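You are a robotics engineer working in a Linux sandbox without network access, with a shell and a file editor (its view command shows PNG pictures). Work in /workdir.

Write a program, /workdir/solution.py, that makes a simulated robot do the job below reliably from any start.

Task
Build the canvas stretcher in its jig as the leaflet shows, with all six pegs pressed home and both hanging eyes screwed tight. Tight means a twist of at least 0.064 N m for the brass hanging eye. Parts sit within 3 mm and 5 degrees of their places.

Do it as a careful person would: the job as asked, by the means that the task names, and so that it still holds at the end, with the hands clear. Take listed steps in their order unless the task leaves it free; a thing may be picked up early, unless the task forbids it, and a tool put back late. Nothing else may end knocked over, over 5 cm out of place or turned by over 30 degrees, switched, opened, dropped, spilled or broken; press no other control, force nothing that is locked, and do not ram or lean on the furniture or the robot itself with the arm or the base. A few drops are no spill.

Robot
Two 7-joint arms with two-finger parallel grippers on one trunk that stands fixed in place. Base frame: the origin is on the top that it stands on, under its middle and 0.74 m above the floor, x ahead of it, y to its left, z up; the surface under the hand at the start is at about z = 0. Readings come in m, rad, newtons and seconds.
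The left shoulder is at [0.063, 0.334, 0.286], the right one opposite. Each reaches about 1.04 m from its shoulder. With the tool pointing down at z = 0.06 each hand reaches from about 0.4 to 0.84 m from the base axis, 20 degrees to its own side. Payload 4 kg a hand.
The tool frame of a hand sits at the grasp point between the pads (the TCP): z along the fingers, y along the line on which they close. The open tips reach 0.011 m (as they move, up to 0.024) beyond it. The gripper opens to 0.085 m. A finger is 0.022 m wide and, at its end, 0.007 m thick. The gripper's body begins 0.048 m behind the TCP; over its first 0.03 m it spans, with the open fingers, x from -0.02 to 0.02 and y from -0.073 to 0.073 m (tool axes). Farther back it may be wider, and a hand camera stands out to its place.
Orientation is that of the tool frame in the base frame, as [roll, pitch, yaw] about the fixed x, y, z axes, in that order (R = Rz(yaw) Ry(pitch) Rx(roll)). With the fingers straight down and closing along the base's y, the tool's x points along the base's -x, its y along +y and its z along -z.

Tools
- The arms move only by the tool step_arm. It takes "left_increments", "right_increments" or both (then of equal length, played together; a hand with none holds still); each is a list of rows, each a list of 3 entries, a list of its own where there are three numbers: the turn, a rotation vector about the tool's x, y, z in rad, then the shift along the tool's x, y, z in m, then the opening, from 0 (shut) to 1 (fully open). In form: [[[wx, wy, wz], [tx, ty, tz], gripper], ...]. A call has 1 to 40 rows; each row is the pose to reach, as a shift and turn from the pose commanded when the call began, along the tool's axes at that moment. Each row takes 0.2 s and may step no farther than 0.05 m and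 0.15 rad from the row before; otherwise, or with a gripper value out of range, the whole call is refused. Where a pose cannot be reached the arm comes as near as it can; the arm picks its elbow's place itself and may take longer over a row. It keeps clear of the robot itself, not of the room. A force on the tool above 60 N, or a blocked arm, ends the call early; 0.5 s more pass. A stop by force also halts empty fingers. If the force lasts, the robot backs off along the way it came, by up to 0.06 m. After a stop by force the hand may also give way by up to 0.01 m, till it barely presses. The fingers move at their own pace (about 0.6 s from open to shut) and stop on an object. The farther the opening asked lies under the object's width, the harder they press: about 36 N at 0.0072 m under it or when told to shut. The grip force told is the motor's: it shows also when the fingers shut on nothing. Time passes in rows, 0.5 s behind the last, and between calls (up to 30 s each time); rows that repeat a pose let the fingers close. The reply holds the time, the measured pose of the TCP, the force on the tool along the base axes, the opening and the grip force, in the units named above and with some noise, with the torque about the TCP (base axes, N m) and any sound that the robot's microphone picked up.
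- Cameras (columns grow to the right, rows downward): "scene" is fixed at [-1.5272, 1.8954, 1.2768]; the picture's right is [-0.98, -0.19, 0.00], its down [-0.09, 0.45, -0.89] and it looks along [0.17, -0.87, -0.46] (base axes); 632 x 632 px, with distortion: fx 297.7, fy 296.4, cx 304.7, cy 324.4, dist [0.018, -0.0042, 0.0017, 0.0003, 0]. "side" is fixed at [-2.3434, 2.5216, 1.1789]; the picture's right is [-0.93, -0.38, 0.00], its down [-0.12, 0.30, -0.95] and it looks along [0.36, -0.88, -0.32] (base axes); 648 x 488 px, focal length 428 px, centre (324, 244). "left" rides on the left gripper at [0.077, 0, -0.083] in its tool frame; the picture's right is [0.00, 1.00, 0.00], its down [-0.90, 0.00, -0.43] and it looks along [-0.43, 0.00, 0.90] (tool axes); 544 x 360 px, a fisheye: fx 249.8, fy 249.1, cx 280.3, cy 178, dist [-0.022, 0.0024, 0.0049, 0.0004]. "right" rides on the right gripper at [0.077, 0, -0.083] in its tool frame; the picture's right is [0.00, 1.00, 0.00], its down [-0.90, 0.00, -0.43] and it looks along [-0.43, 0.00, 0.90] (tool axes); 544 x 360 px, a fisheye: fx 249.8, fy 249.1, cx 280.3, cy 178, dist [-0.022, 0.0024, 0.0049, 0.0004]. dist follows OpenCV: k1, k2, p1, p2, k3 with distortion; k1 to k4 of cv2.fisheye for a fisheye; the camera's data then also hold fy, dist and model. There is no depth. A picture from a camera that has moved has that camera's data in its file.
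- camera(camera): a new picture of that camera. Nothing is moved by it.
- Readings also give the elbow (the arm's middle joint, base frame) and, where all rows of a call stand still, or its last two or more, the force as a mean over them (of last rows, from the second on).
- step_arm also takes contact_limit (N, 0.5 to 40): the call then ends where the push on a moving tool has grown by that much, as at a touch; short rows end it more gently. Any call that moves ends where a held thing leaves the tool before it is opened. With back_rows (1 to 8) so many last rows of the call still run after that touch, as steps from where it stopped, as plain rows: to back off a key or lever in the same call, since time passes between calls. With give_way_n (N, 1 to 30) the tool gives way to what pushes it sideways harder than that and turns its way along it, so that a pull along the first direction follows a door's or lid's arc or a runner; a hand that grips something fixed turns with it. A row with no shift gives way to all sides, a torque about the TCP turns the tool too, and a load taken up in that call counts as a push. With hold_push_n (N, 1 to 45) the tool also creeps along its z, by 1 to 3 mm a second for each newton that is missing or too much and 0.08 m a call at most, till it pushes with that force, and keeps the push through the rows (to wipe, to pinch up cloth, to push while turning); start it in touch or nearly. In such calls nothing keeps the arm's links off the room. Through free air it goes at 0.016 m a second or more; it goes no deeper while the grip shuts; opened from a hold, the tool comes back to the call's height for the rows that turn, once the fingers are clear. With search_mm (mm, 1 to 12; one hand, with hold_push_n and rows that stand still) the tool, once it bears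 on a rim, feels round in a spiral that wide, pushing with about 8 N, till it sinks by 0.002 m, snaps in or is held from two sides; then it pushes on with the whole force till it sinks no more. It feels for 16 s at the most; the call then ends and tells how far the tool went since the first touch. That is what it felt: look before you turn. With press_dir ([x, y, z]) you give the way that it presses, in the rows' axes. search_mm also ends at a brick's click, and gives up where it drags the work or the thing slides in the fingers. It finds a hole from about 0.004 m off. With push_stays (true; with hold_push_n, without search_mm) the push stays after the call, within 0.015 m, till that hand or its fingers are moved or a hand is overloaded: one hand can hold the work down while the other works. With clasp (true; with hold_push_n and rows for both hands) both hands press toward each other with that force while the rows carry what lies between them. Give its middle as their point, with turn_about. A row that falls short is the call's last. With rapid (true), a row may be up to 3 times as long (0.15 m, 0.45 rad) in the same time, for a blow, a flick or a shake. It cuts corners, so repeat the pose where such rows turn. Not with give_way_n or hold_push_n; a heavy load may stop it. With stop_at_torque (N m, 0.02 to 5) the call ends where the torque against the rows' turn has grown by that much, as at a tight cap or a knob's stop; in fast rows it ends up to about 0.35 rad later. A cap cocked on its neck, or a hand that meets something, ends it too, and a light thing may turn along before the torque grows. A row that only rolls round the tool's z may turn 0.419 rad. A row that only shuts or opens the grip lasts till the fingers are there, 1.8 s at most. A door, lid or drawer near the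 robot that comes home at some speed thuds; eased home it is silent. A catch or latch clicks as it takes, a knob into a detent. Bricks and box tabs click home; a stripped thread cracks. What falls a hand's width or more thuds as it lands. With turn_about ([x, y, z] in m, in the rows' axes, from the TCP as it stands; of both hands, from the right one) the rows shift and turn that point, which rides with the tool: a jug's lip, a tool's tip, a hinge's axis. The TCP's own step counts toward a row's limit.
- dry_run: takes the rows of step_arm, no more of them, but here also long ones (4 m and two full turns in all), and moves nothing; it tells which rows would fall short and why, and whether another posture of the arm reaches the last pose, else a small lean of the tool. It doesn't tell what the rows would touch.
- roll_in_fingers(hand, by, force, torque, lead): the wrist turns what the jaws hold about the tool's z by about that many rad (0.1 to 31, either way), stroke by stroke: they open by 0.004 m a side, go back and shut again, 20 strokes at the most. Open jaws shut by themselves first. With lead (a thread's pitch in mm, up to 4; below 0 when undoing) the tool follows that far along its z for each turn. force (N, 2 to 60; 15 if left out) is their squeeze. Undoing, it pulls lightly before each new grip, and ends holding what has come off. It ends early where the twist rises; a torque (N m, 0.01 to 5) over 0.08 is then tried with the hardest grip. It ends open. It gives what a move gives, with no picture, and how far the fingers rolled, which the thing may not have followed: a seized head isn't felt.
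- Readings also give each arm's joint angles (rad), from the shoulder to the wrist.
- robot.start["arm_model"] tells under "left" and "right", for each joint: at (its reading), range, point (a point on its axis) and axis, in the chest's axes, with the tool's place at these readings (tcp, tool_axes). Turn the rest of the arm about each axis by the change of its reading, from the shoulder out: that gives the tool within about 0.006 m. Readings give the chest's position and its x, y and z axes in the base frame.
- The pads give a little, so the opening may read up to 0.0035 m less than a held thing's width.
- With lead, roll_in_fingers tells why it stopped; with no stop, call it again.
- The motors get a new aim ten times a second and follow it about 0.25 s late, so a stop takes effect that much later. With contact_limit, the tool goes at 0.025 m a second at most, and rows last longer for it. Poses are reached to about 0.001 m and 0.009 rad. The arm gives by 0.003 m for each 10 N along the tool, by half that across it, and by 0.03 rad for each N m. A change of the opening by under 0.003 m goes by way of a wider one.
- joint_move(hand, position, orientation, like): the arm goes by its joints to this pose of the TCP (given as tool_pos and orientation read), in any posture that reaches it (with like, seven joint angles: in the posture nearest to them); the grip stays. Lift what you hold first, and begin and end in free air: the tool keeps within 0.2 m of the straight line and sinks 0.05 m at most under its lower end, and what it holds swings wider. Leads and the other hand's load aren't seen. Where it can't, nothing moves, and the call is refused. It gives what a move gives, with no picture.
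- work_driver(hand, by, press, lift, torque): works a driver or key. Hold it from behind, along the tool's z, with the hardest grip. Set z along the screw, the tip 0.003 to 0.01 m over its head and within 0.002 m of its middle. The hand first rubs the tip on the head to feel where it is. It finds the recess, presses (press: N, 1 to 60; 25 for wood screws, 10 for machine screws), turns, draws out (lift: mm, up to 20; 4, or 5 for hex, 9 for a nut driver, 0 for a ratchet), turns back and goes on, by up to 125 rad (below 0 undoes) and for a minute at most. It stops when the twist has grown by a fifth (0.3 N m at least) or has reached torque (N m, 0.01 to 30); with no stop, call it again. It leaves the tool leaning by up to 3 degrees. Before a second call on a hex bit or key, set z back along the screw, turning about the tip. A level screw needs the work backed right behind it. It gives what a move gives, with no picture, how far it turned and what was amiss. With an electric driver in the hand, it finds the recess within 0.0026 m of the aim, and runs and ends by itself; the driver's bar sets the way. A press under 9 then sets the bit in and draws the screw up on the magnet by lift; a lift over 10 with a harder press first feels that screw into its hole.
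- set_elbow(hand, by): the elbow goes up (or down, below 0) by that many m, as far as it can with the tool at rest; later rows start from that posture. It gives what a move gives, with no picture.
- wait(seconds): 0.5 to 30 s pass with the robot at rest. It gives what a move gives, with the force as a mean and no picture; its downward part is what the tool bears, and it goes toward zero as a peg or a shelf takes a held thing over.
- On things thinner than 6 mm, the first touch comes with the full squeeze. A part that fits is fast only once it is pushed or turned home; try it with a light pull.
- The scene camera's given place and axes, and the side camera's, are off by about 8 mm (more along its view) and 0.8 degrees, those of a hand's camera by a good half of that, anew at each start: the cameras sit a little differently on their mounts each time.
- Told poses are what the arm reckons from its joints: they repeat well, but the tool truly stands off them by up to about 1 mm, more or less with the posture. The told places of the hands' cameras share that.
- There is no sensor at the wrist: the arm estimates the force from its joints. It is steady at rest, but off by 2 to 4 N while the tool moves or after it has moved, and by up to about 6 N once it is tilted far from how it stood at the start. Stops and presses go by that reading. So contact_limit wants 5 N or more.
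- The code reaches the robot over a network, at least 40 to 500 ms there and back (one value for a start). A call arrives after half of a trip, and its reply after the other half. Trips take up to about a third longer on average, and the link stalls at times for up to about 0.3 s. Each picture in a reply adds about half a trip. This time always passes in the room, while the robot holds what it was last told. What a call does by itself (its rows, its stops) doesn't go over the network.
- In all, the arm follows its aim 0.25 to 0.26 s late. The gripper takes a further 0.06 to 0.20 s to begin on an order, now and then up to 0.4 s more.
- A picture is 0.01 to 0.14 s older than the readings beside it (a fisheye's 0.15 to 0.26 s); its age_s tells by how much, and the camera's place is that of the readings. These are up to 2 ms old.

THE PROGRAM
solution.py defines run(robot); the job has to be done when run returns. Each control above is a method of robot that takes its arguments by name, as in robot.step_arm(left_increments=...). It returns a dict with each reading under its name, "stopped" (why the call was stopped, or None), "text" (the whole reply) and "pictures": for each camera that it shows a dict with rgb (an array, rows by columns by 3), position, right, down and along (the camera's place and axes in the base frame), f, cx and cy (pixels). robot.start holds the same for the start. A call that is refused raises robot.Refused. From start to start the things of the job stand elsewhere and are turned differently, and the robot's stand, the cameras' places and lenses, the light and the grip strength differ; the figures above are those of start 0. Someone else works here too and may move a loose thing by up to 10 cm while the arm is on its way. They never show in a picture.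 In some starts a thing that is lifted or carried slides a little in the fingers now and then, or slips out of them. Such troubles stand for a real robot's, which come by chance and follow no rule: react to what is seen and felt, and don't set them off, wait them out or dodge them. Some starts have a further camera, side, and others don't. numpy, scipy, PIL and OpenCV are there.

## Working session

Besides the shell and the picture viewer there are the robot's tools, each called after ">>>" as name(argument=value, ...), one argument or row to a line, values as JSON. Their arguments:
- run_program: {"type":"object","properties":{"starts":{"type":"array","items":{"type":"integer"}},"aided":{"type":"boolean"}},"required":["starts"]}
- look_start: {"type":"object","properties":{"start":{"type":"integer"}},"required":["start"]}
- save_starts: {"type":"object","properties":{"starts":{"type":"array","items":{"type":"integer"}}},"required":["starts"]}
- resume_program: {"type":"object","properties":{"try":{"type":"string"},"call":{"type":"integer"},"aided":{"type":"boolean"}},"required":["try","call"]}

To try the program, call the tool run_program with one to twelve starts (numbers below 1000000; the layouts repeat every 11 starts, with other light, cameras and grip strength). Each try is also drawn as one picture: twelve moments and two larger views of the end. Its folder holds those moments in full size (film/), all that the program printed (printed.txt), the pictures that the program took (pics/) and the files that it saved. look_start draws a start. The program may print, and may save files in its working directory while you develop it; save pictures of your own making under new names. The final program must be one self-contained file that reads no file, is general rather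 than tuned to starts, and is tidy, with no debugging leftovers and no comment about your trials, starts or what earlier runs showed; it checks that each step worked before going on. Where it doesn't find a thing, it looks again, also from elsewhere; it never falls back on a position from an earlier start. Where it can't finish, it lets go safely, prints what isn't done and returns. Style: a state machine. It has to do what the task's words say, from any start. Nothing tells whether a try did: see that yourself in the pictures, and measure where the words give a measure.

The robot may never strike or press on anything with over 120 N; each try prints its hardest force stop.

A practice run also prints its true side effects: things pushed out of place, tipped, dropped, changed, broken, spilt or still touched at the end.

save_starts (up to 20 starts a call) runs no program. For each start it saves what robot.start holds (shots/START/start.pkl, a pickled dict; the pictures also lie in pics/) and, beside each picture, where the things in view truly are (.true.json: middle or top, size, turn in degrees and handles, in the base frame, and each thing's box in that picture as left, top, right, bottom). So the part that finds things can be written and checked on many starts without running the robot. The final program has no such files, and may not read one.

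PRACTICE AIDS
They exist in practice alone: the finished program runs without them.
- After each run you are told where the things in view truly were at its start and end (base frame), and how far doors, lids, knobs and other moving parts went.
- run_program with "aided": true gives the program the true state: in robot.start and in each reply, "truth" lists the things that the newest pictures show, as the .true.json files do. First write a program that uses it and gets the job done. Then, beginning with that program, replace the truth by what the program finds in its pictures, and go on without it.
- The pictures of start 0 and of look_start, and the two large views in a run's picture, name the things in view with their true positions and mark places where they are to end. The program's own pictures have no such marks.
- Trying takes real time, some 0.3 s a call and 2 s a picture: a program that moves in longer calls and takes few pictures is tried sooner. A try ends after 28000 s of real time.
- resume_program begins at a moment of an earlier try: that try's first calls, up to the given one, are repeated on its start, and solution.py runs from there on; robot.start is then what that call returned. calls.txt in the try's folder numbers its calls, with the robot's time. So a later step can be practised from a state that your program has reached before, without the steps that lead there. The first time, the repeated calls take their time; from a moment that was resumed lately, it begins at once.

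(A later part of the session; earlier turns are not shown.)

>>> run_program(
  starts=[44,46,49,52],
  aided=true,
)

```text
start 44: the program ran to its end; ended at 1758 s after 866 calls; force stops 0; side effects: none; picture: runs/025_start44/film.png
truly, at the start (base frame, m): long stretcher bar middle [0.3, 0.3, 0.015], turned 1.0 degrees; long stretcher bar middle [0.496, 0.398, 0.009], turned 171.0 degrees; narrow cross brace middle [0.303, 0.172, 0.015], turned 1.0 degrees; short stretcher bar middle [0.303, -0.288, 0.015], turned 0.0 degrees; short stretcher bar middle [0.303, -0.35, 0.015], turned 0.0 degrees; wooden peg middle [0.09, -0.511, 0.014], turned 125.0 degrees; wooden peg middle [0.3, -0.52, 0.014], turned -136.0 degrees; wooden peg middle [0.539, -0.311, 0.014], turned 165.0 degrees; wooden peg middle [0.439, -0.48, 0.014], turned -91.0 degrees; wooden peg middle [0.478, -0.482, 0.008], turned 97.0 degrees; wooden peg middle [0.48, -0.545, 0.014], turned -2.0 degrees; brass hanging eye middle [0.477, -0.406, 0.004], turned 168.0 degrees; brass hanging eye middle [0.157, -0.25, 0.004], turned -17.0 degrees; stretcher jig middle [0.303, -0.06, 0.013], turned -90.0 degrees; stretcher leaflet middle [0.593, -0.06, 0.133], turned -90.0 degrees; peg board middle [0.303, -0.385, 0.013], turned -90.0 degrees
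truly, at the end (base frame, m): long stretcher bar middle [0.205, -0.06, 0.026], turned 90.0 degrees; long stretcher bar middle [0.402, -0.06, 0.026], turned 90.0 degrees; narrow cross brace middle [0.303, -0.06, 0.026], turned 0.0 degrees; short stretcher bar middle [0.303, 0.076, 0.026], turned 180.0 degrees; short stretcher bar middle [0.304, -0.197, 0.026], turned 0.0 degrees; wooden peg middle [0.402, 0.076, 0.033], turned -55.0 degrees; wooden peg middle [0.205, 0.077, 0.033], turned -156.0 degrees; wooden peg middle [0.205, -0.06, 0.033], turned -96.0 degrees; wooden peg middle [0.402, -0.06, 0.033], turned -53.0 degrees; wooden peg middle [0.205, -0.196, 0.033], turned -108.0 degrees; brass hanging eye middle [0.303, 0.076, 0.041], turned -161.0 degrees; brass hanging eye middle [0.304, -0.197, 0.041], turned 140.0 degrees; peg board middle [0.303, -0.385, 0.013], turned -90.0 degrees; basket middle [0.233, -0.86, 0.03], turned -90.0 degrees; inkpot middle [0.083, -0.86, 0.028], turned -70.0 degrees; bar board middle [0.302, 0.236, 0.003], turned -89.0 degrees
truly, parts that move: white picture box inner wall turns from 90 (shut) to 0 (open) degrees: 0 at the start, 0 to 0 on the way, 0 at the end; white picture box front wall turns from 90 (shut) to 0 (open) degrees: -0 at the start, -0 to -0 on the way, -0 at the end
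done 13/13 t=1757 218:test drop; 283:test drop; 496:test drop

start 46: the program ran to its end; ended at 7624 s after 3580 calls; force stops 0; side effects: stretcher jig was pushed out of place; stretcher short is still touched; picture: runs/025_start46/film.png
truly, at the start (base frame, m): long stretcher bar middle [0.4, 0.399, 0.009], turned 1.0 degrees; long stretcher bar middle [0.348, 0.235, 0.015], turned 2.0 degrees; narrow cross brace middle [0.386, 0.192, 0.015], turned -179.0 degrees; short stretcher bar middle [0.353, -0.288, 0.015], turned 0.0 degrees; short stretcher bar middle [0.353, -0.35, 0.015], turned 0.0 degrees; wooden peg middle [0.377, -0.528, 0.007], turned 160.0 degrees; wooden peg middle [0.477, -0.394, 0.02], turned -73.0 degrees; wooden peg middle [0.179, -0.215, 0.014], turned -106.0 degrees; wooden peg middle [0.15, -0.317, 0.014], turned -95.0 degrees; wooden peg middle [0.414, -0.577, 0.014], turned 127.0 degrees; wooden peg middle [0.521, -0.47, 0.014], turned -74.0 degrees; brass hanging eye middle [0.308, -0.475, 0.028], turned 102.0 degrees; brass hanging eye middle [0.482, -0.251, 0.005], turned 110.0 degrees; stretcher jig middle [0.353, -0.06, 0.013], turned -90.0 degrees; peg board middle [0.353, -0.385, 0.013], turned -90.0 degrees; stretcher leaflet middle [0.648, -0.069, 0.133], turned -91.0 degrees
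truly, at the end (base frame, m): long stretcher bar middle [0.25, -0.555, 0.02], turned 177.0 degrees; long stretcher bar middle [0.26, -0.36, 0.037], turned 177.0 degrees; narrow cross brace middle [0.255, -0.458, 0.031], turned 87.0 degrees; short stretcher bar middle [0.202, -0.42, 0.049], turned -17.0 degrees; short stretcher bar middle [0.119, -0.451, 0.027], turned -93.0 degrees; wooden peg middle [0.114, -0.55, 0.035], turned -150.0 degrees; wooden peg middle [0.318, -0.241, 0.008], turned -172.0 degrees; wooden peg middle [0.124, -0.353, 0.035], turned 122.0 degrees; wooden peg middle [0.25, -0.556, 0.029], turned -108.0 degrees; wooden peg middle [0.413, -0.453, 0.014], turned 93.0 degrees; wooden peg middle [0.26, -0.36, 0.046], turned -67.0 degrees; brass hanging eye middle [0.201, -0.422, 0.067], turned -107.0 degrees; peg board middle [0.314, -0.561, 0.013], turned -91.0 degrees; basket middle [0.283, -0.86, 0.03], turned -90.0 degrees; inkpot middle [0.133, -0.86, 0.028], turned -70.0 degrees; bar board middle [0.348, 0.235, 0.003], turned -88.0 degrees
done 12/13 t=7624 156:something is in the way at the short bar; 211:something is in the way at the short bar; 263:something is in the way at the short bar; 706:test drop; 776:test drop; 826:no hand gets at the eye; 874:test drop; 1060:the jig is no longer where it was; 1124:stopped (right hand): the held thing left the tool; 1184:stopped (right hand): the held thing left the tool; 1247:test drop; 1293:no hand gets

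start 49: the program ran to its end; ended at 2516 s after 1339 calls; force stops 0; side effects: none; picture: runs/025_start49/film.png
truly, at the start (base frame, m): long stretcher bar middle [0.36, 0.42, 0.014], turned -32.0 degrees; long stretcher bar middle [0.362, 0.301, 0.015], turned -6.0 degrees; narrow cross brace middle [0.225, 0.216, 0.015], turned -8.0 degrees; short stretcher bar middle [0.303, -0.288, 0.015], turned 0.0 degrees; short stretcher bar middle [0.303, -0.35, 0.015], turned 0.0 degrees; wooden peg middle [0.204, -0.519, 0.014], turned -60.0 degrees; wooden peg middle [0.254, -0.507, 0.023], turned -75.0 degrees; wooden peg middle [0.456, -0.488, 0.008], turned -82.0 degrees; wooden peg middle [0.44, -0.423, 0.014], turned 80.0 degrees; wooden peg middle [0.4, -0.594, 0.014], turned 100.0 degrees; wooden peg middle [0.195, -0.392, 0.02], turned -60.0 degrees; brass hanging eye middle [0.174, -0.262, 0.008], turned -93.0 degrees; brass hanging eye middle [0.421, -0.311, 0.01], turned -77.0 degrees; stretcher jig middle [0.303, -0.06, 0.013], turned -90.0 degrees; stretcher leaflet middle [0.595, -0.104, 0.133], turned -90.0 degrees; peg board middle [0.303, -0.385, 0.013], turned -90.0 degrees
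truly, at the end (base frame, m): long stretcher bar middle [0.402, -0.06, 0.026], turned -90.0 degrees; long stretcher bar middle [0.205, -0.06, 0.026], turned 90.0 degrees; narrow cross brace middle [0.303, -0.061, 0.026], turned 0.0 degrees; short stretcher bar middle [0.303, -0.197, 0.026], turned 0.0 degrees; short stretcher bar middle [0.303, 0.076, 0.026], turned 180.0 degrees; wooden peg middle [0.402, 0.076, 0.033], turned -61.0 degrees; wooden peg middle [0.205, 0.076, 0.033], turned -137.0 degrees; wooden peg middle [0.541, -0.332, 0.014], turned -70.0 degrees; wooden peg middle [0.204, -0.197, 0.033], turned -29.0 degrees; wooden peg middle [0.402, -0.06, 0.033], turned 62.0 degrees; wooden peg middle [0.205, -0.06, 0.033], turned 101.0 degrees; brass hanging eye middle [0.174, -0.262, 0.008], turned -93.0 degrees; brass hanging eye middle [0.421, -0.311, 0.01], turned -77.0 degrees; peg board middle [0.303, -0.385, 0.013], turned -90.0 degrees; basket middle [0.233, -0.86, 0.03], turned -90.0 degrees; bar board middle [0.362, 0.301, 0.003], turned -96.0 degrees
truly, parts that move: white picture box inner wall turns from 90 (shut) to 0 (open) degrees: 0 at the start, 0 to 0 on the way, 0 at the end
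done 10/13 t=2516 321:test drop; 473:test drop; 526:no hand gets at the peg; 537:no hand gets at the peg; 582:no hand gets there; 592:no hand gets at the peg; 602:no hand gets at the peg; 649:no hand gets there; 659:no hand gets at the peg; 669:no hand gets at the peg; 716:no hand gets there; 725:no hand gets at the peg; 735:no hand gets at the peg; 782:no hand gets there; 791:no hand gets at the peg; 801:no hand g

start 52: the program ran to its end; ended at 1989 s after 971 calls; force stops 0; side effects: none; picture: runs/025_start52/film.png
truly, at the start (base frame, m): long stretcher bar middle [0.361, 0.314, 0.015], turned 9.0 degrees; long stretcher bar middle [0.309, 0.234, 0.015], turned -3.0 degrees; narrow cross brace middle [0.306, 0.17, 0.015], turned -3.0 degrees; short stretcher bar middle [0.303, -0.288, 0.015], turned 0.0 degrees; short stretcher bar middle [0.303, -0.35, 0.015], turned 0.0 degrees; wooden peg middle [0.458, -0.311, 0.014], turned -60.0 degrees; wooden peg middle [0.297, -0.39, 0.02], turned 173.0 degrees; wooden peg middle [0.359, -0.548, 0.014], turned 25.0 degrees; wooden peg middle [0.541, -0.439, 0.014], turned -114.0 degrees; wooden peg middle [0.166, -0.409, 0.01], turned -99.0 degrees; wooden peg middle [0.493, -0.381, 0.014], turned 82.0 degrees; brass hanging eye middle [0.123, -0.465, 0.004], turned 163.0 degrees; brass hanging eye middle [0.136, -0.336, 0.004], turned -175.0 degrees; stretcher leaflet middle [0.598, -0.108, 0.133], turned -89.0 degrees; peg board middle [0.303, -0.385, 0.013], turned -90.0 degrees; stretcher jig middle [0.303, -0.06, 0.013], turned -90.0 degrees
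truly, at the end (base frame, m): long stretcher bar middle [0.402, -0.061, 0.026], turned -90.0 degrees; long stretcher bar middle [0.205, -0.06, 0.026], turned -90.0 degrees; narrow cross brace middle [0.303, -0.06, 0.026], turned 180.0 degrees; short stretcher bar middle [0.304, -0.197, 0.026], turned 0.0 degrees; short stretcher bar middle [0.303, 0.076, 0.026], turned 180.0 degrees; wooden peg middle [0.402, -0.061, 0.033], turned -20.0 degrees; wooden peg middle [0.205, 0.077, 0.033], turned 140.0 degrees; wooden peg middle [0.402, -0.197, 0.033], turned 136.0 degrees; wooden peg middle [0.402, 0.076, 0.033], turned -136.0 degrees; wooden peg middle [0.205, -0.196, 0.033], turned 20.0 degrees; wooden peg middle [0.205, -0.06, 0.033], turned 43.0 degrees; brass hanging eye middle [0.304, -0.197, 0.041], turned 180.0 degrees; brass hanging eye middle [0.303, 0.076, 0.041], turned 20.0 degrees; peg board middle [0.303, -0.385, 0.013], turned -90.0 degrees; basket middle [0.233, -0.86, 0.03], turned -90.0 degrees; inkpot middle [0.083, -0.86, 0.028], turned -70.0 degrees
done 13/13 t=1989 57:test drop; 157:something is in the way at the short bar; 297:test drop; 531:the right arm cannot get there; 600:test drop; 826:test drop
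```

```bash
cd /workdir; cat > dev/story <<'E'
#!/bin/bash
# story RUN [from call] [to call] [regex of seen things]
awk -v a=${2:-0} -v b=${3:-99999} -v re="${4:-NOTHING}" '/^== /{c=$6} c>=a && c<=b && (/DROP|TROUBLE|^== (drag|survey|screw|press|set_down|right_eye)|grasp cost|examined|^    filled/ || ($0 ~ "^    seen .*(" re ")")){print c": "$0}' /workdir/runs/$1/out.txt | sed 's/  */ /g' | cut -c1-140
E
chmod +x dev/story; dev/story 025_start46 150 330 "short" ; dev/story 025_start46 700 1300 "jig|bar|brace|eye" | head -90
```

```text
150: !! TROUBLE something is in the way at the short bar
157: == survey t 271.6 call 157 right seat 2
157: seen short bar q1.00 [ 378. -332.4 15.1] yaw-0.9 tilt0.1 | err [0. 0.6 0.1] true yaw -1 tilt 0
157: seen short bar q1.00 [ 352.9 -287.6 15.1] yaw0.1 tilt0.2 | err [-0.1 0.4 0.1] true yaw 0 tilt 0
157: filled [0, 1] done [0, 1]
200: grasp cost 2.6 lean 0 gap 38 width 32 pad 27.0,-5.0 seat 2
201: !! TROUBLE something is in the way at the short bar
212: == survey t 399.5 call 212 right seat 2
212: seen short bar q1.00 [ 378. -332.4 15.1] yaw-1.0 tilt0.4 | err [-0. 0.6 0.1] true yaw -1 tilt 0
212: seen short bar q1.00 [ 352.8 -287.4 15.1] yaw0.1 tilt0.2 | err [-0.2 0.6 0.1] true yaw 0 tilt 0
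212: filled [0, 1] done [0, 1]
254: grasp cost 2.9 lean 0 gap 38 width 32 pad -27.0,-5.0 seat 2
255: !! TROUBLE something is in the way at the short bar
264: == survey t 515.2 call 264 right seat 2
264: seen short bar q1.00 [ 378. -332.4 15.2] yaw-0.9 tilt0.1 | err [0. 0.6 0.2] true yaw -1 tilt 0
264: seen short bar q0.98 [ 352.6 -285.6 15.2] yaw1.6 tilt0.1 | err [-0.4 0.4 0.2] true yaw 1 tilt 0
264: filled [0, 1] done [0, 1]
306: grasp cost 2.9 lean 0 gap 38 width 32 pad -27.0,-5.0 seat 2
702: DROP eye from [ 332. -180. 91.]
702: !! TROUBLE test drop
707: == survey t 1337.6 call 707 right seat 11
707: seen jig q0.88 [353. -60.2 9.4] yaw-0.0 tilt0.0 | err [ 0. -0.2 -3.6] true yaw -90 tilt 0
707: seen eye q0.94 [ 481.4 -250.5 4.9] yaw-66.5 tilt81.3 | err [-0.6 0.5 -0.1] true yaw 109 tilt 87
707: seen eye q0.88 [ 353.7 -170.4 30.7] yaw179.6 tilt131.1 | err [-0.3 0.6 0.7] true yaw -179 tilt 126
707: seen eye q0.73 [401.4 88.9 22.9] yaw-40.2 tilt131.4 | err [ 47.4 259.9 -7.1] true yaw -179 tilt 126
707: seen eye q0.62 [431.4 42.1 37.5] yaw-69.6 tilt60.0 | err [ 77.4 213.1 7.5] true yaw -179 tilt 126
707: filled [0, 1, 2, 3, 4, 5, 6, 7, 8, 9, 10] done [5, 3, 2, 8, 9, 0, 1, 6, 4, 7, 10]
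750: examined eye q0.94 [ 354.2 -170.2 29.2] yaw-178.5 tilt127.5 | err [ 0.2 0.8 -0.8] true yaw -179 tilt 126
757: grasp cost 3.1 lean 20 gap 36 width 22 pad 2.7,3.6 seat 11
767: == right_eye t 1480.6 call 767 right seat 11
772: DROP eye from [364. 40. 90.]
772: !! TROUBLE test drop
777: == survey t 1501.5 call 777 right seat 11
777: seen jig q0.88 [353. -60. 9.6] yaw0.0 tilt0.0 | err [-0. -0. -3.4] true yaw -90 tilt 0
777: seen eye q0.93 [ 481.1 -250.5 4.8] yaw-66.5 tilt80.6 | err [-0.9 0.5 -0.2] true yaw 109 tilt 87
777: seen eye q0.76 [357.2 61.5 36.3] yaw-168.7 tilt87.9 | err [ 0.2 -0.5 -0.7] true yaw -169 tilt 90
777: seen eye q0.49 [433.9 44.6 30.3] yaw67.1 tilt124.3 | err [ 76.9 -17.4 -6.7] true yaw -169 tilt 90
777: filled [0, 1, 2, 3, 4, 5, 6, 7, 8, 9, 10] done [5, 3, 2, 8, 9, 0, 1, 6, 4, 7, 10]
819: examined eye q0.81 [357.1 61.6 35.7] yaw-168.9 tilt93.1 | err [ 0.1 -0.4 -1.3] true yaw -169 tilt 90
825: !! TROUBLE no hand gets at the eye
827: examined eye q0.95 [ 481.6 -250.4 5.3] yaw-70.5 tilt86.1 | err [-0.4 0.6 0.3] true yaw 109 tilt 87
833: grasp cost 4.6 lean 10 gap 50 width 38 pad 8.4,5.3 seat None
843: == set_down t 1666.5 call 843 right seat None
847: examined eye q0.94 [ 560.5 -393.5 4.2] yaw-78.0 tilt98.1 | err [0.5 0.5 0.2] true yaw 102 tilt 97
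854: grasp cost 3.4 lean 0 gap 36 width 22 pad 3.0,3.3 seat 11
865: == right_eye t 1706.2 call 865 right seat 11
870: DROP eye from [355. 67. 91.]
870: !! TROUBLE test drop
875: == survey t 1726.8 call 875 right seat 11
875: seen jig q0.89 [353.3 -60.1 9.4] yaw0.0 tilt0.0 | err [ 0.3 -0.1 -3.6] true yaw -90 tilt 0
875: seen eye q0.88 [308.6 3.9 20.8] yaw141.6 tilt101.0 | err [-0.4 -0.1 -0.2] true yaw -37 tilt 97
875: seen eye q0.81 [357.4 61. 35. ] yaw-168.5 tilt86.3 | err [ 0.4 -1. -2. ] true yaw -168 tilt 90
875: seen eye q0.44 [424.5 -38.2 36.8] yaw-0.7 tilt126.7 | err [ 67.5 -100.2 -0.2] true yaw -168 tilt 90
875: filled [0, 1, 2, 3, 4, 5, 6, 7, 8, 9, 10] done [5, 3, 2, 8, 9, 0, 1, 6, 4, 7, 10]
917: examined eye q0.93 [308.7 3.9 21.3] yaw143.9 tilt96.9 | err [-0.3 -0.1 0.3] true yaw -37 tilt 97
923: grasp cost 2.9 lean 0 gap 36 width 22 pad 3.0,3.3 seat 11
933: == right_eye t 1858.4 call 933 left seat 11
955: == screw t 1894.9 call 955 left seat 11
1041: examined eye q0.77 [353.3 74.5 42.3] yaw136.5 tilt5.8 | err [ 0.3 -1.5 -0.7] true yaw 136 tilt 0
1047: grasp cost 1.8 lean 0 gap 36 width 22 pad -3.0,7.0 seat 12
1057: !! TROUBLE the jig is no longer where it was
1061: == set_down t 2684.0 call 1061 left seat 12
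1066: == survey t 2695.5 call 1066 left seat 12
1066: seen jig q0.97 [ 235. -247. 9.3] yaw-1.1 tilt0.0 | err [-0. 1. -3.7] true yaw -91 tilt 0
1066: seen eye q0.80 [ 538.9 -375. 29.9] yaw51.9 tilt2.5 | err [-0.1 -0. -1.1] true yaw 55 tilt 4
1066: seen eye q0.46 [ 217.3 -558. 29. ] yaw-16.0 tilt63.0 | err [-301.7 -183. 3. ] true yaw 87 tilt 98
1066: filled [0, 1, 2, 3, 4, 5, 6, 7, 8, 9, 10, 11] done [5, 3, 2, 8, 9, 0, 11, 1, 6, 4, 7, 10]
1107: examined eye q0.72 [ 538.4 -374.4 30.4] yaw51.9 tilt6.8 | err [-0.6 0.6 -0.6] true yaw 55 tilt 4
1113: grasp cost 1.5 lean 20 gap 36 width 22 pad 3.0,7.0 seat 12
1123: !! TROUBLE stopped (right hand): the held thing left the tool; the commanded pose is now the measured one
1125: == survey t 2830.4 call 1125 right seat 12
1125: seen jig q0.84 [ 191.6 -238.7 9.1] yaw-7.7 tilt0.0 | err [-0.4 0.3 -3.9] true yaw -98 tilt 0
1125: seen eye q0.79 [ 380. -398.8 50. ] yaw83.8 tilt93.0 | err [ 0. 0.2 -1. ] true yaw 84 tilt 91
1125: seen eye q0.74 [ 215.4 -568.1 10.5] yaw-143.9 tilt121.9 | err [-163.6 -169.1 -40.5] true yaw 84 tilt 91
1125: seen eye q0.63 [ 143.6 -469.6 28.9] yaw-99.3 tilt58.5 | err [-235.4 -70.6 -22.1] true yaw 84 tilt 91
1125: seen eye q0.63 [ 320. -644.3 20.1] yaw-2.3 tilt134.2 | err [ -59. -245.3 -30.9] true yaw 84 tilt 91
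1125: seen eye q0.46 [-20.3 371. 30.3] yaw-164.6 tilt97.3 | err [-399.3 770. -20.7] true yaw 84 tilt 91
1125: seen eye q0.45 [ 237.5 -484.7 32.5] yaw-18.4 tilt125.8 | err [-141.5 -85.7 -18.5] true yaw 84 tilt 91
1125: seen eye q0.42 [ 277.4 -465.2 41.3] yaw-123.2 tilt70.8 | err [-101.6 -66.2 -9.7] true yaw 84 tilt 91
1125: filled [0, 1, 2, 3, 4, 5, 6, 7, 8, 9, 10, 11] done [5, 3, 2, 8, 9, 0, 11, 1, 6, 4, 7, 10]
1166: examined eye q0.76 [ 399.8 -399.5 56.8] yaw57.4 tilt2.5 | err [-0.2 1.5 -0.2] true yaw 59 tilt 3
1173: grasp cost 2.0 lean 30 gap 36 width 22 pad 3.0,7.0 seat 12
1183: !! TROUBLE stopped (right hand): the held thing left the tool; the commanded pose is now the measured one
1185: == survey t 2972.2 call 1185 right seat 12
1185: seen jig q0.83 [ 191.4 -238.6 8.8] yaw-7.6 tilt0.0 | err [-0.6 0.4 -4.2] true yaw -98 tilt 0
1185: seen eye q0.78 [ 378.8 -410. 49.3] yaw83.1 tilt92.3 | err [ 0.8 1. -0.7] true yaw 83 tilt 91
1185: seen eye q0.73 [ 216.1 -567.8 13.2] yaw-140.9 tilt121.9 | err [-161.9 -156.8 -36.8] true yaw 83 tilt 91
1185: seen eye q0.62 [ 218.3 -643.6 20.4] yaw-28.6 tilt136.0 | err [-159.7 -232.6 -29.6] true yaw 83 tilt 91
1185: seen eye q0.57 [ 320.9 -643.3 20.8] yaw27.0 tilt134.3 | err [ -57.1 -232.3 -29.2] true yaw 83 tilt 91
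1185: seen eye q0.53 [ 142.1 -478.5 29.2] yaw112.5 tilt54.8 | err [-235.9 -67.5 -20.8] true yaw 83 tilt 91
1185: seen eye q0.37 [ 271.5 -451.8 26. ] yaw-117.0 tilt109.8 | err [-106.5 -40.8 -24. ] true yaw 83 tilt 91
1185: filled [0, 1, 2, 3, 4, 5, 6, 7, 8, 9, 10, 11] done [5, 3, 2, 8, 9, 0, 11, 1, 6, 4, 7, 10]
1226: examined eye q0.79 [ 397.6 -411.7 56.9] yaw58.5 tilt4.2 | err [-0.4 1.3 -0.1] true yaw 59 tilt 3
1233: grasp cost 2.8 lean 30 gap 36 width 22 pad -3.0,7.0 seat 12
1243: DROP eye from [ 191. -375. 94.]
1243: !! TROUBLE test drop
1248: == survey t 3107.7 call 1248 right seat 12
1248: seen jig q0.79 [ 190. -238.8 9.1] yaw-8.2 tilt0.0 | err [-0. 0.2 -3.9] true yaw -98 tilt 0
1248: filled [0, 1, 2, 3, 4, 5, 6, 7, 8, 9, 10, 11, 12] done [5, 3, 2, 8, 9, 0, 11, 1, 6, 4, 7, 10]
1290: == screw t 3200.6 call 1290 left seat 12
1290: !! TROUBLE no hand gets there
1294: == screw t 3217.9 call 1294 right seat 12
1294: !! TROUBLE no hand gets there
1296: == survey t 3220.0 call 1296 left seat 12
1296: seen jig q0.83 [ 190. -238.8 9.2] yaw-8.1 tilt0.0 | err [ 0. 0.2 -3.8] true yaw -98 tilt 0
1296: filled [0, 1, 2, 3, 4, 5, 6, 7, 8, 9, 10, 11, 12] done [5, 3, 2, 8, 9, 0, 11, 1, 6, 4, 7, 10]
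```

```bash
cd /workdir; ls; ls dev; wc -l dev/s*.py
```

```text
dev
pics
runs
shots
solution.py
start0
base.py
build.py
cal0.py
ds.py
ed.py
lib.py
mont.py
probe.py
proxy.py
py
s1_geometry.py
s2_arm.py
s3_camera.py
s4_shapes.py
s5_finders.py
s6_scene.py
s7_grasps.py
s8_hands.py
s9_job.py
show
story
stress.py
tds
vis0.py
why
x1.py
x2.py
x3.py
x4.py
xbase.py
xs.py
xs2.py
   139 dev/s1_geometry.py
   384 dev/s2_arm.py
   214 dev/s3_camera.py
   153 dev/s4_shapes.py
   276 dev/s5_finders.py
   199 dev/s6_scene.py
   293 dev/s7_grasps.py
   168 dev/s8_hands.py
   395 dev/s9_job.py
    36 dev/stress.py
  2257 total
```

```bash
cd /workdir; cat dev/s9_job.py
```

```text
# ------------------------------------------------------------------------------------- the job

PATIENCE = 30           # setbacks after which the job is given up
PEG_TOP = FRAME_TOP - SHANK[PEG] + PEG.size[2]
WEDGE_FORCE = 15        # N, for a tip that has found its hole but rubs on the rim
PITCH, THREAD_TURNS = 0.00165, 3
TWIST = 0.12            # N m, well above what counts as tight
ROUND_THE_RING = 0.034  # an opening in which an eye's ring can turn freely

# A peg is pushed, if need be harder, and then round about, which slides a frame off a fence that it rides on.
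PUSHES = [dict(hold_push_n=25), dict(hold_push_n=40), dict(hold_push_n=25, search_mm=4)]

# Where a bar is tried round its seen seat: mm along it, mm across it and degrees. There is a new
# look before each row.
BAR_PROBES = [[(0, 0, 0), (1.2, 0, 0), (-1.2, 0, 0), (0, 1, 0), (0, -1, 0)],
              [(0, 0, 0), (0, 0, 0.35), (0, 0, -0.35), (2.4, 0, 0), (-2.4, 0, 0), (3.6, 0, 0), (-3.6, 0, 0)],
              grid((0, 1.2, -1.2, 2.4, -2.4), (0, 1, -1), [0]), grid((0, 1.2, -1.2), (0, 1, -1), (0.35, -0.35))]

# Where a tip is tried round the seen hole, in mm: along the camera's view, in which a single
# picture tells least, and across it. There is a new look before each row.
PROBES = [[(0, 0), (1.5, 0), (-1.5, 0), (0, 1.3), (0, -1.3)],
          [(0, 0), (3, 0), (-3, 0), (1.5, 1.3), (1.5, -1.3), (-1.5, 1.3), (-1.5, -1.3)],
          [(0, 0), (4.5, 0), (-4.5, 0), (3, 1.3), (3, -1.3), (-3, 1.3), (-3, -1.3)]]


class Job:
    """The state machine. Each state is a method that returns the next state, or raises Trouble.

    survey -> choose -> (examine) -> plan -> pick -> lay_bar -> check_bar -> choose
                                                  -> (right_eye) -> insert -> choose -> press or screw
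                                                  -> set_down -> choose
                     -> drag -> survey
    Trouble leads to recover, and from there to set_down, survey or choose.
    """

    def __init__(self, robot):
        self.scene = Scene()
        self.hands = Hands(robot, self.scene)
        self.first_views = [self.hands.view_of(arm, robot.start) for arm in (self.hands.arm, self.hands.other)]
        self.thing = self.grasp = self.seat = self.last_trouble = None
        self.setbacks = 0
        self.outdated = True        # whether the bench has to be surveyed before the next step
        self.tried_spots, self.tried_grasps = [], []
        self.turned = dict.fromkeys(HOLES, 0.0)
        self.chance = np.random.default_rng(0)

    def run(self):
        state = self.survey
        while state:
            try:
                state = state()
            except Trouble as trouble:
                print(f"{state.__name__}: {trouble}")
                self.note(trouble)
                state = self.recover if self.setbacks < PATIENCE else self.give_up

    def note(self, trouble):
        self.setbacks += 1
        self.outdated |= isinstance(trouble, Surprise) or str(trouble) == str(self.last_trouble)
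        self.last_trouble = trouble
        if self.thing:
            self.tried_spots.append(self.thing.centre)
        if self.grasp:
            self.tried_grasps.append(self.grasp.pose)

    def survey(self):
        """Looks over the whole bench with both hands; after a setback, from other places."""
        hands, views, self.first_views = self.hands, self.first_views, []
        self.thing = self.grasp = None
        stray = np.array([0.04, 0.04, 25, 8]) * (self.setbacks > 0)
        for arm in (hands.arm, hands.other):
            hands.use(arm)
            hands.survey(views, lambda: stray * self.chance.uniform(-1, 1, 4))
        self.scene.read(views)
        self.outdated = False
        return self.choose

    def choose(self):
        """Takes the leaflet's next step, and the thing to do it with."""
        scene, self.thing, self.grasp = self.scene, None, None
        if self.outdated:
            return self.survey
        to_do = [seat for seat in SEATS if seat not in scene.done]
        if not to_do:
            return self.finish
        kind = to_do[0].kind
        self.seat = next((seat for seat in to_do if seat.kind is kind and seat in scene.filled), None)
        if self.seat:
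            return self.check_bar if kind not in SHANK else self.press if kind is PEG else self.screw
        things = scene.loose_ones(kind)
        if not things and self.setbacks:
            things = [thing for thing in scene.hints if thing.kind is kind and not self.tries_at(thing)]
        if not things:
            raise Surprise(f"no {kind.name} is to be seen")
        self.thing = min(things, key=lambda thing: self.tries_at(thing) - thing.quality - 20 * thing.centre[2])
        if self.tries_at(self.thing) % 3 == 2 and not scene.in_board(self.thing):
            return self.drag
        return self.examine if kind in SHANK else self.plan

    def tries_at(self, thing):
        return sum(np.linalg.norm(spot - thing.centre) < 0.015 for spot in self.tried_spots)

    def drag(self):
        """Slides a thing that was twice tried in vain to where it has more room."""
        hands, thing = self.hands, self.thing
        way, goals, costs = plan_drag(self.scene, Planner(hands.arm, hands.other, self.scene.boxes(thing), 0), thing)
        goal = goals[hands.hover(hands.nearest(thing.centre), 0, goals, costs)]
        arm = hands.arm
        if arm.touch_down(goal, 0.004) > 0.005:
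            raise Surprise(f"something is in the way at the {thing.kind.name}")
        arm.go(moved(arm.aim, way), step=0.004, hold_push_n=8)
        arm.rise(HOVER)
        self.tried_spots.append(thing.centre)
        return self.survey

    def examine(self):
        """Looks closely from two sides at how a small part lies."""
        scene, hands, part = self.scene, self.hands, self.thing
        hands.use(hands.nearest(part.centre)[0])
        views = []
        for _ in range(2):
            views.append(hands.look(*close_views(part, scene.boxes(part), views)))
        expected = part in scene.loose
        scene.forget(part)
        scene.follow(views)
        seen = find_part(views, part.kind, part.centre, scene.boxes(), 0.02)
        if seen is None or seen.quality < SURE:
            raise (Surprise if expected else Trouble)(f"the {part.kind.name} is not where it was seen")
        self.thing = scene.settled(views, seen)
        scene.loose.append(self.thing)
        return self.plan

    def plan(self):
        """Finds a grasp; a thing that cannot go in as it can be gripped is laid aside first."""
        hands, thing = self.hands, self.thing
        for arm in hands.nearest(thing.centre):
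            hands.use(arm)
            for direct in (True, False) if thing.kind in SHANK else (thing.kind in ON_SIDE,):
                self.grasp = plan_grasp(self.scene, arm, hands.other, thing, direct, self.tried_grasps)
                if self.grasp:
                    self.seat = self.grasp.seat
                    return self.pick
        raise Trouble(f"no hand gets at the {thing.kind.name}")

    def pick(self):
        """Looks once more from above, grips and lifts."""
        scene, hands, arm, grasp, kind = self.scene, self.hands, self.hands.arm, self.grasp, self.thing.kind
        arm.set_gap(grasp.gap)
        arm.travel(hands.planner(), grasp.posture, raised(grasp.pose, HOVER))
        seen = scene.seen_again(hands.snap(), grasp.thing, self.thing)
        grasp.thing, grasp.pose = seen, seen.pose @ inverse(grasp.held.pose)
        arm.go(raised(grasp.pose, 0.03))
        if arm.touch_down(just_above := raised(grasp.pose, 0.005)) < 0.002:
            arm.settle(just_above, 0.0008)
            arm.touch_down(grasp.pose, 0.003 if kind is EYE else 0.001)
        if arm.pose[2, 3] > grasp.pose[2, 3] + 0.003:
            raise Surprise(f"something is in the way at the {kind.name}")
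        arm.set_gap(0)
        if not hands.grips(grasp.width):
            arm.set_gap(grasp.gap)
            raise (Trouble if kind in SHANK else Surprise)(f"the fingers missed the {kind.name}")
        off = (inverse(arm.pose) @ grasp.pose)[:3, 3]
        hands.held = grasp.held.carried(frame(off * [1, 0, 1]))
        scene.forget(self.thing)
        if arm.rise(HOVER) or not hands.grips(grasp.width):
            raise Surprise(f"the {kind.name} did not come up")
        if self.seat is None:
            return self.set_down
        return self.right_eye if askew(hands.held) else self.insert if kind in SHANK else self.lay_bar

    def right_eye(self):
        """Turns an eye that was gripped lying so that it points along the fingers."""
        hands, planner = self.hands, self.hands.planner()
        way = righting_way(self.scene, planner, hands.held)
        if way is None:
            raise NoWay("the hand cannot get to the brace to right the eye")
        best, start, posture = way
        hands.arm.travel(planner, posture, start)
        self.scene.follow([hands.regard()], hands.load.boxes)
        if hands.arm.go(*righting_paths(self.scene.jig.pose, hands.held)[best], step=0.008, contact_limit=20):
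            raise Trouble("the eye was lost or caught at the brace")
        hands.held = in_line(hands.held)
        return self.insert

    def lay_bar(self):
        """Lowers the bar, trying round the seen place until it sinks all the way into its seat."""
        scene, hands, arm = self.scene, self.hands, self.hands.arm
        width = self.seat.kind.width
        for probes in BAR_PROBES:
            hands.bring(width, self.seat)
            goal = min(seat_goals(scene, hands.held, self.seat)[0], key=lambda goal: swing_between(goal, arm.pose))
            place, height = scene.place(self.seat).pose, 0.014
            arm.go(raised(goal, ABOVE_SEAT))
            for forth, aside, yaw in probes:
                spot = place @ level(0.001 * forth, 0.001 * aside, 0, yaw * DEG) @ inverse(place) @ goal
                arm.settle(raised(spot, height), swing=0.004, tries=3)
                height = arm.touch_down(spot, 0.003)
                if not hands.grips(width):
                    raise Trouble(f"the {self.seat.kind.name} has slipped in the fingers")
                if height < 0.0022:
                    hands.let_go(width + RELEASE)
                    scene.filled[self.seat] = self.seat
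                    return self.check_bar
                arm.rise(0.003)
                height += 0.003
                if height > 0.0155:     # higher than on a fence: the bar has shifted in the fingers
                    break
            arm.rise(ABOVE_SEAT - height)
        raise Surprise(f"the {self.seat.kind.name} does not sink into its seat")

    def check_bar(self):
        """Looks from the side, where a bar that rides up on something shows."""
        place = self.scene.place(self.seat)
        sides = heading(place.pose[:3, 1]) + np.array([0, np.pi])
        view = self.hands.look(*views_about(place.centre, 0.26, sides, 30 * DEG))
        self.scene.follow([view])
        if not self.scene.bar_in([view], self.seat):
            raise Surprise(f"the {place.kind.name} does not lie in its seat")
        self.scene.done.add(self.seat)
        return self.choose

    def insert(self):
        """Stands the peg or eye in its hole, trying round the seen place until the tip sinks in."""
        scene, hands, arm, kind = self.scene, self.hands, self.hands.arm, self.seat.kind
        for probes in PROBES:
            goal, ahead = self.aim_at_hole(hands.bring(kind.width, self.seat))
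            for forth, aside in probes:
                spot = moved(goal, 0.001 * (forth * ahead + aside * np.cross(Z, ahead)))
                arm.settle(raised(spot, 0.003))
                depth = -arm.touch_down(spot, SET_IN[kind] + 0.001)
                if 0.001 < depth < 0.006:
                    depth = -arm.touch_down(spot, SET_IN[kind] + 0.001, WEDGE_FORCE)
                if not hands.grips(kind.width):
                    raise Trouble(f"the {kind.name} has slipped in the fingers")
                if depth > 0.005:
                    scene.fill(self.seat, hands.let_go(kind.width + RELEASE))
                    self.turned[self.seat] = 0.0
                    return self.choose
                arm.rise(0.003 + max(depth, 0))
                goal = raised(goal, max(-depth, 0))
            arm.rise(ABOVE_HOLE - 0.003)
        raise Trouble(f"the {kind.name} does not go into its hole")

    def aim_at_hole(self, view):
        """The tool pose that puts the tip on the hole, and the level direction of the view. A picture
        shows on which lines of sight tip and hole lie; a touch beside the hole tells where on them."""
        scene, hands, arm = self.scene, self.hands, self.hands.arm
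        mouth, sight = scene.hole_in(view, self.seat, hands.load.boxes), unit(hands.load.pose[:3, 3] - view.eye)
        goal = level(*mouth, heading(hands.load.pose[:3, 0])) @ inverse(hands.held.pose)
        beside = moved(goal, np.copysign(0.012, -self.seat.pose[0, 3]) * scene.jig.pose[:3, 0])
        arm.go(raised(beside, 0.008))
        early = arm.touch_down(beside, 0.008)
        arm.rise(0.004)
        if abs(early) > 0.006:
            raise Surprise(f"the {self.seat.kind.name} does not meet the frame where it should")
        farther = -early * sight[2] / (sight[2] ** 2 + 0.1)
        return moved(goal, early * Z - farther * sight * [1, 1, 0]), unit(sight * [1, 1, 0])

    def hover_over_hole(self, gap, height, yaws):
        """Brings an upright hand above the hole, from where it can come down to this height."""
        hands, (x, y, _) = self.hands, self.scene.place(self.seat).centre
        hands.hover((hands.arm, hands.other), gap, np.array([level(x, y, height, yaw) @ DOWN for yaw in yaws]))

    def standing_part(self, views):
        part = self.scene.part_in(views, self.seat)
        if part is None:
            self.scene.empty(self.seat)
            raise Surprise(f"the {self.seat.kind.name} does not stand in its hole")
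        return part

    def press(self):
        """Pushes the peg home with the shut finger tips."""
        scene, hands = self.scene, self.hands
        self.hover_over_hole(0, PEG_TOP + tip_reach(0), FULL_TURN)
        arm, view = hands.arm, hands.snap()
        self.standing_part([view])
        x, y, _ = scene.hole_in(view, self.seat)
        goal = frame((x, y, PEG_TOP + tip_reach(0)), arm.aim[:3, :3])
        arm.go(raised(goal, 0.016))
        arm.touch_down(goal, 0.002)
        for push in PUSHES:
            arm.go(arm.aim, rest=8, **push)
            proud = arm.pose[2, 3] - goal[2, 3]
            if proud < (0.0015 if "snap" in arm.readings["text"] else 0):
                break
        arm.rise(HOVER)
        if not -0.004 < proud < 0.0015:
            raise Trouble(f"the peg's head stands {1000 * proud:.0f} mm off its home")
        scene.filled[self.seat] = self.seat
        scene.done.add(self.seat)
        return self.choose

    def screw(self):
        """Turns the eye in by half turns, then in short strokes until the twist has risen."""
        goal = self.straddle_eye()
        arm, seat, stroke = self.hands.arm, self.seat, 0.0
        while self.turned[seat] < 2 * np.pi * (THREAD_TURNS + 3):
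            free = 2 * np.pi * THREAD_TURNS - 1.0 - self.turned[seat]
            by = min(free, np.pi) if free > 0.5 else 0.5
            if stroke + by > np.pi + 0.7:
                arm.set_gap(ROUND_THE_RING)
                arm.roll(-np.pi)
                stroke -= np.pi
                arm.settle(self.ring_grip(goal) @ turn(stroke * Z), 0.0008, tries=1)
            before, grip = arm.pose, dict(torque=0.08) if free > 0.5 else dict(torque=TWIST, force=30)
            reply = arm.call("roll_in_fingers", hand=arm.name, by=by, lead=1000 * PITCH, **grip)
            arm.aim, arm.opening = arm.pose, arm.gap
            gained = by + rotvec_of((inverse(before @ turn(by * Z)) @ arm.pose)[:3, :3])[2]
            stroke, self.turned[seat] = stroke + gained, self.turned[seat] + max(gained, 0.2)
            if "twist at the wrist rose" in reply["text"] and grip["torque"] == TWIST:
                arm.set_gap(ROUND_THE_RING)
                arm.rise(HOVER)
                self.scene.filled[seat] = Thing(EYE, seat.pose)
                self.scene.done.add(seat)
                return self.choose
        self.turned[seat] = 0.0
        arm.set_gap(ROUND_THE_RING)
        raise Trouble("the eye turns without getting tight")

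    def ring_grip(self, pose):
        """The pose at the height at which the pads cover the ring, as far in as the eye is now."""
        depth = min(SET_IN[EYE] + PITCH * self.turned[self.seat] / (2 * np.pi), SHANK[EYE])
        return raised(pose, FRAME_TOP - depth + EYE.hold - 0.006 + tip_reach(0) - pose[2, 3])

    def straddle_eye(self):
        """Sets the open jaws round the ring, on the eye's axis, with the wrist wound back."""
        scene, hands = self.scene, self.hands
        yaw = heading(scene.filled[self.seat].carried(scene.jig.pose).pose[:3, 0])
        self.hover_over_hole(ROUND_THE_RING, self.ring_grip(DOWN)[2, 3], (yaw, yaw + np.pi))
        arm, views = hands.arm, [hands.snap()]
        wound_back = hands.arm.wrist_roll < 0
        arm.roll(np.pi if wound_back else -np.pi)
        views.append(hands.snap())
        if wound_back:
            arm.roll(-np.pi)
        eye = self.standing_part(views)
        mouth = np.mean([scene.hole_in(view, self.seat) for view in views], 0)
        goal = min((self.ring_grip(level(*mouth, heading(eye.pose[:3, 0]) + half) @ DOWN) for half in (0, np.pi)),
                   key=lambda goal: swing_between(goal, arm.pose))
        arm.go(raised(goal, 0.03))
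        if arm.touch_down(goal) > 0.003:
            raise Trouble("something is in the way at the eye")
        arm.settle(goal)
        return goal

    def set_down(self):
        """Lays the thing on a free spot, where it can be gripped better; an upright bar is put back."""
        hands, arm, grasp = self.hands, self.hands.arm, self.grasp
        self.outdated |= hands.held.kind in ON_SIDE.values()
        try:
            if hands.held.kind not in ON_SIDE:
                goal = hands.carry(grasp.width, None)
            else:
                goal = grasp.thing.pose @ inverse(hands.held.pose)
                hands.reach(raised(goal, HOVER)[None], ends=goal[None])
        except NoWay:
            goal, self.outdated = hands.straight_down(), True
        arm.touch_down(goal, 0.002)
        if arm.gap < 0.002:
            raise Surprise(f"the {hands.held.kind.name} has slipped out of the fingers")
        self.scene.loose.append(hands.let_go(min(grasp.gap, grasp.width + RELEASE)))
        self.setbacks += 0.5
        return self.choose

    def recover(self):
        """Gets the hand clear, and empty."""
        hands = self.hands
        hands.get_clear()
        if hands.held and hands.arm.gap > 0.002:
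            return self.set_down
        if hands.held:
            hands.held, self.outdated = None, True
        return self.choose

    def finish(self):
        self.hands.park()
        print("The stretcher is built: bars seated, six pegs pressed home, both eyes tight.")

    def give_up(self):
        """Sets down what the hand holds, gets clear and tells what is left to do."""
        hands = self.hands
        with contextlib.suppress(Trouble):
            if hands.held:
                hands.arm.touch_down(hands.straight_down())
                hands.let_go(hands.arm.gap + RELEASE)
            hands.get_clear()
            hands.park()
        left = [seat.kind.name for seat in SEATS if seat not in self.scene.done]
        print("Not done:", ", ".join(f"{left.count(name)} x {name}" for name in dict.fromkeys(left)) or "parking the arm")


def run(robot):
    Job(robot).run()
```

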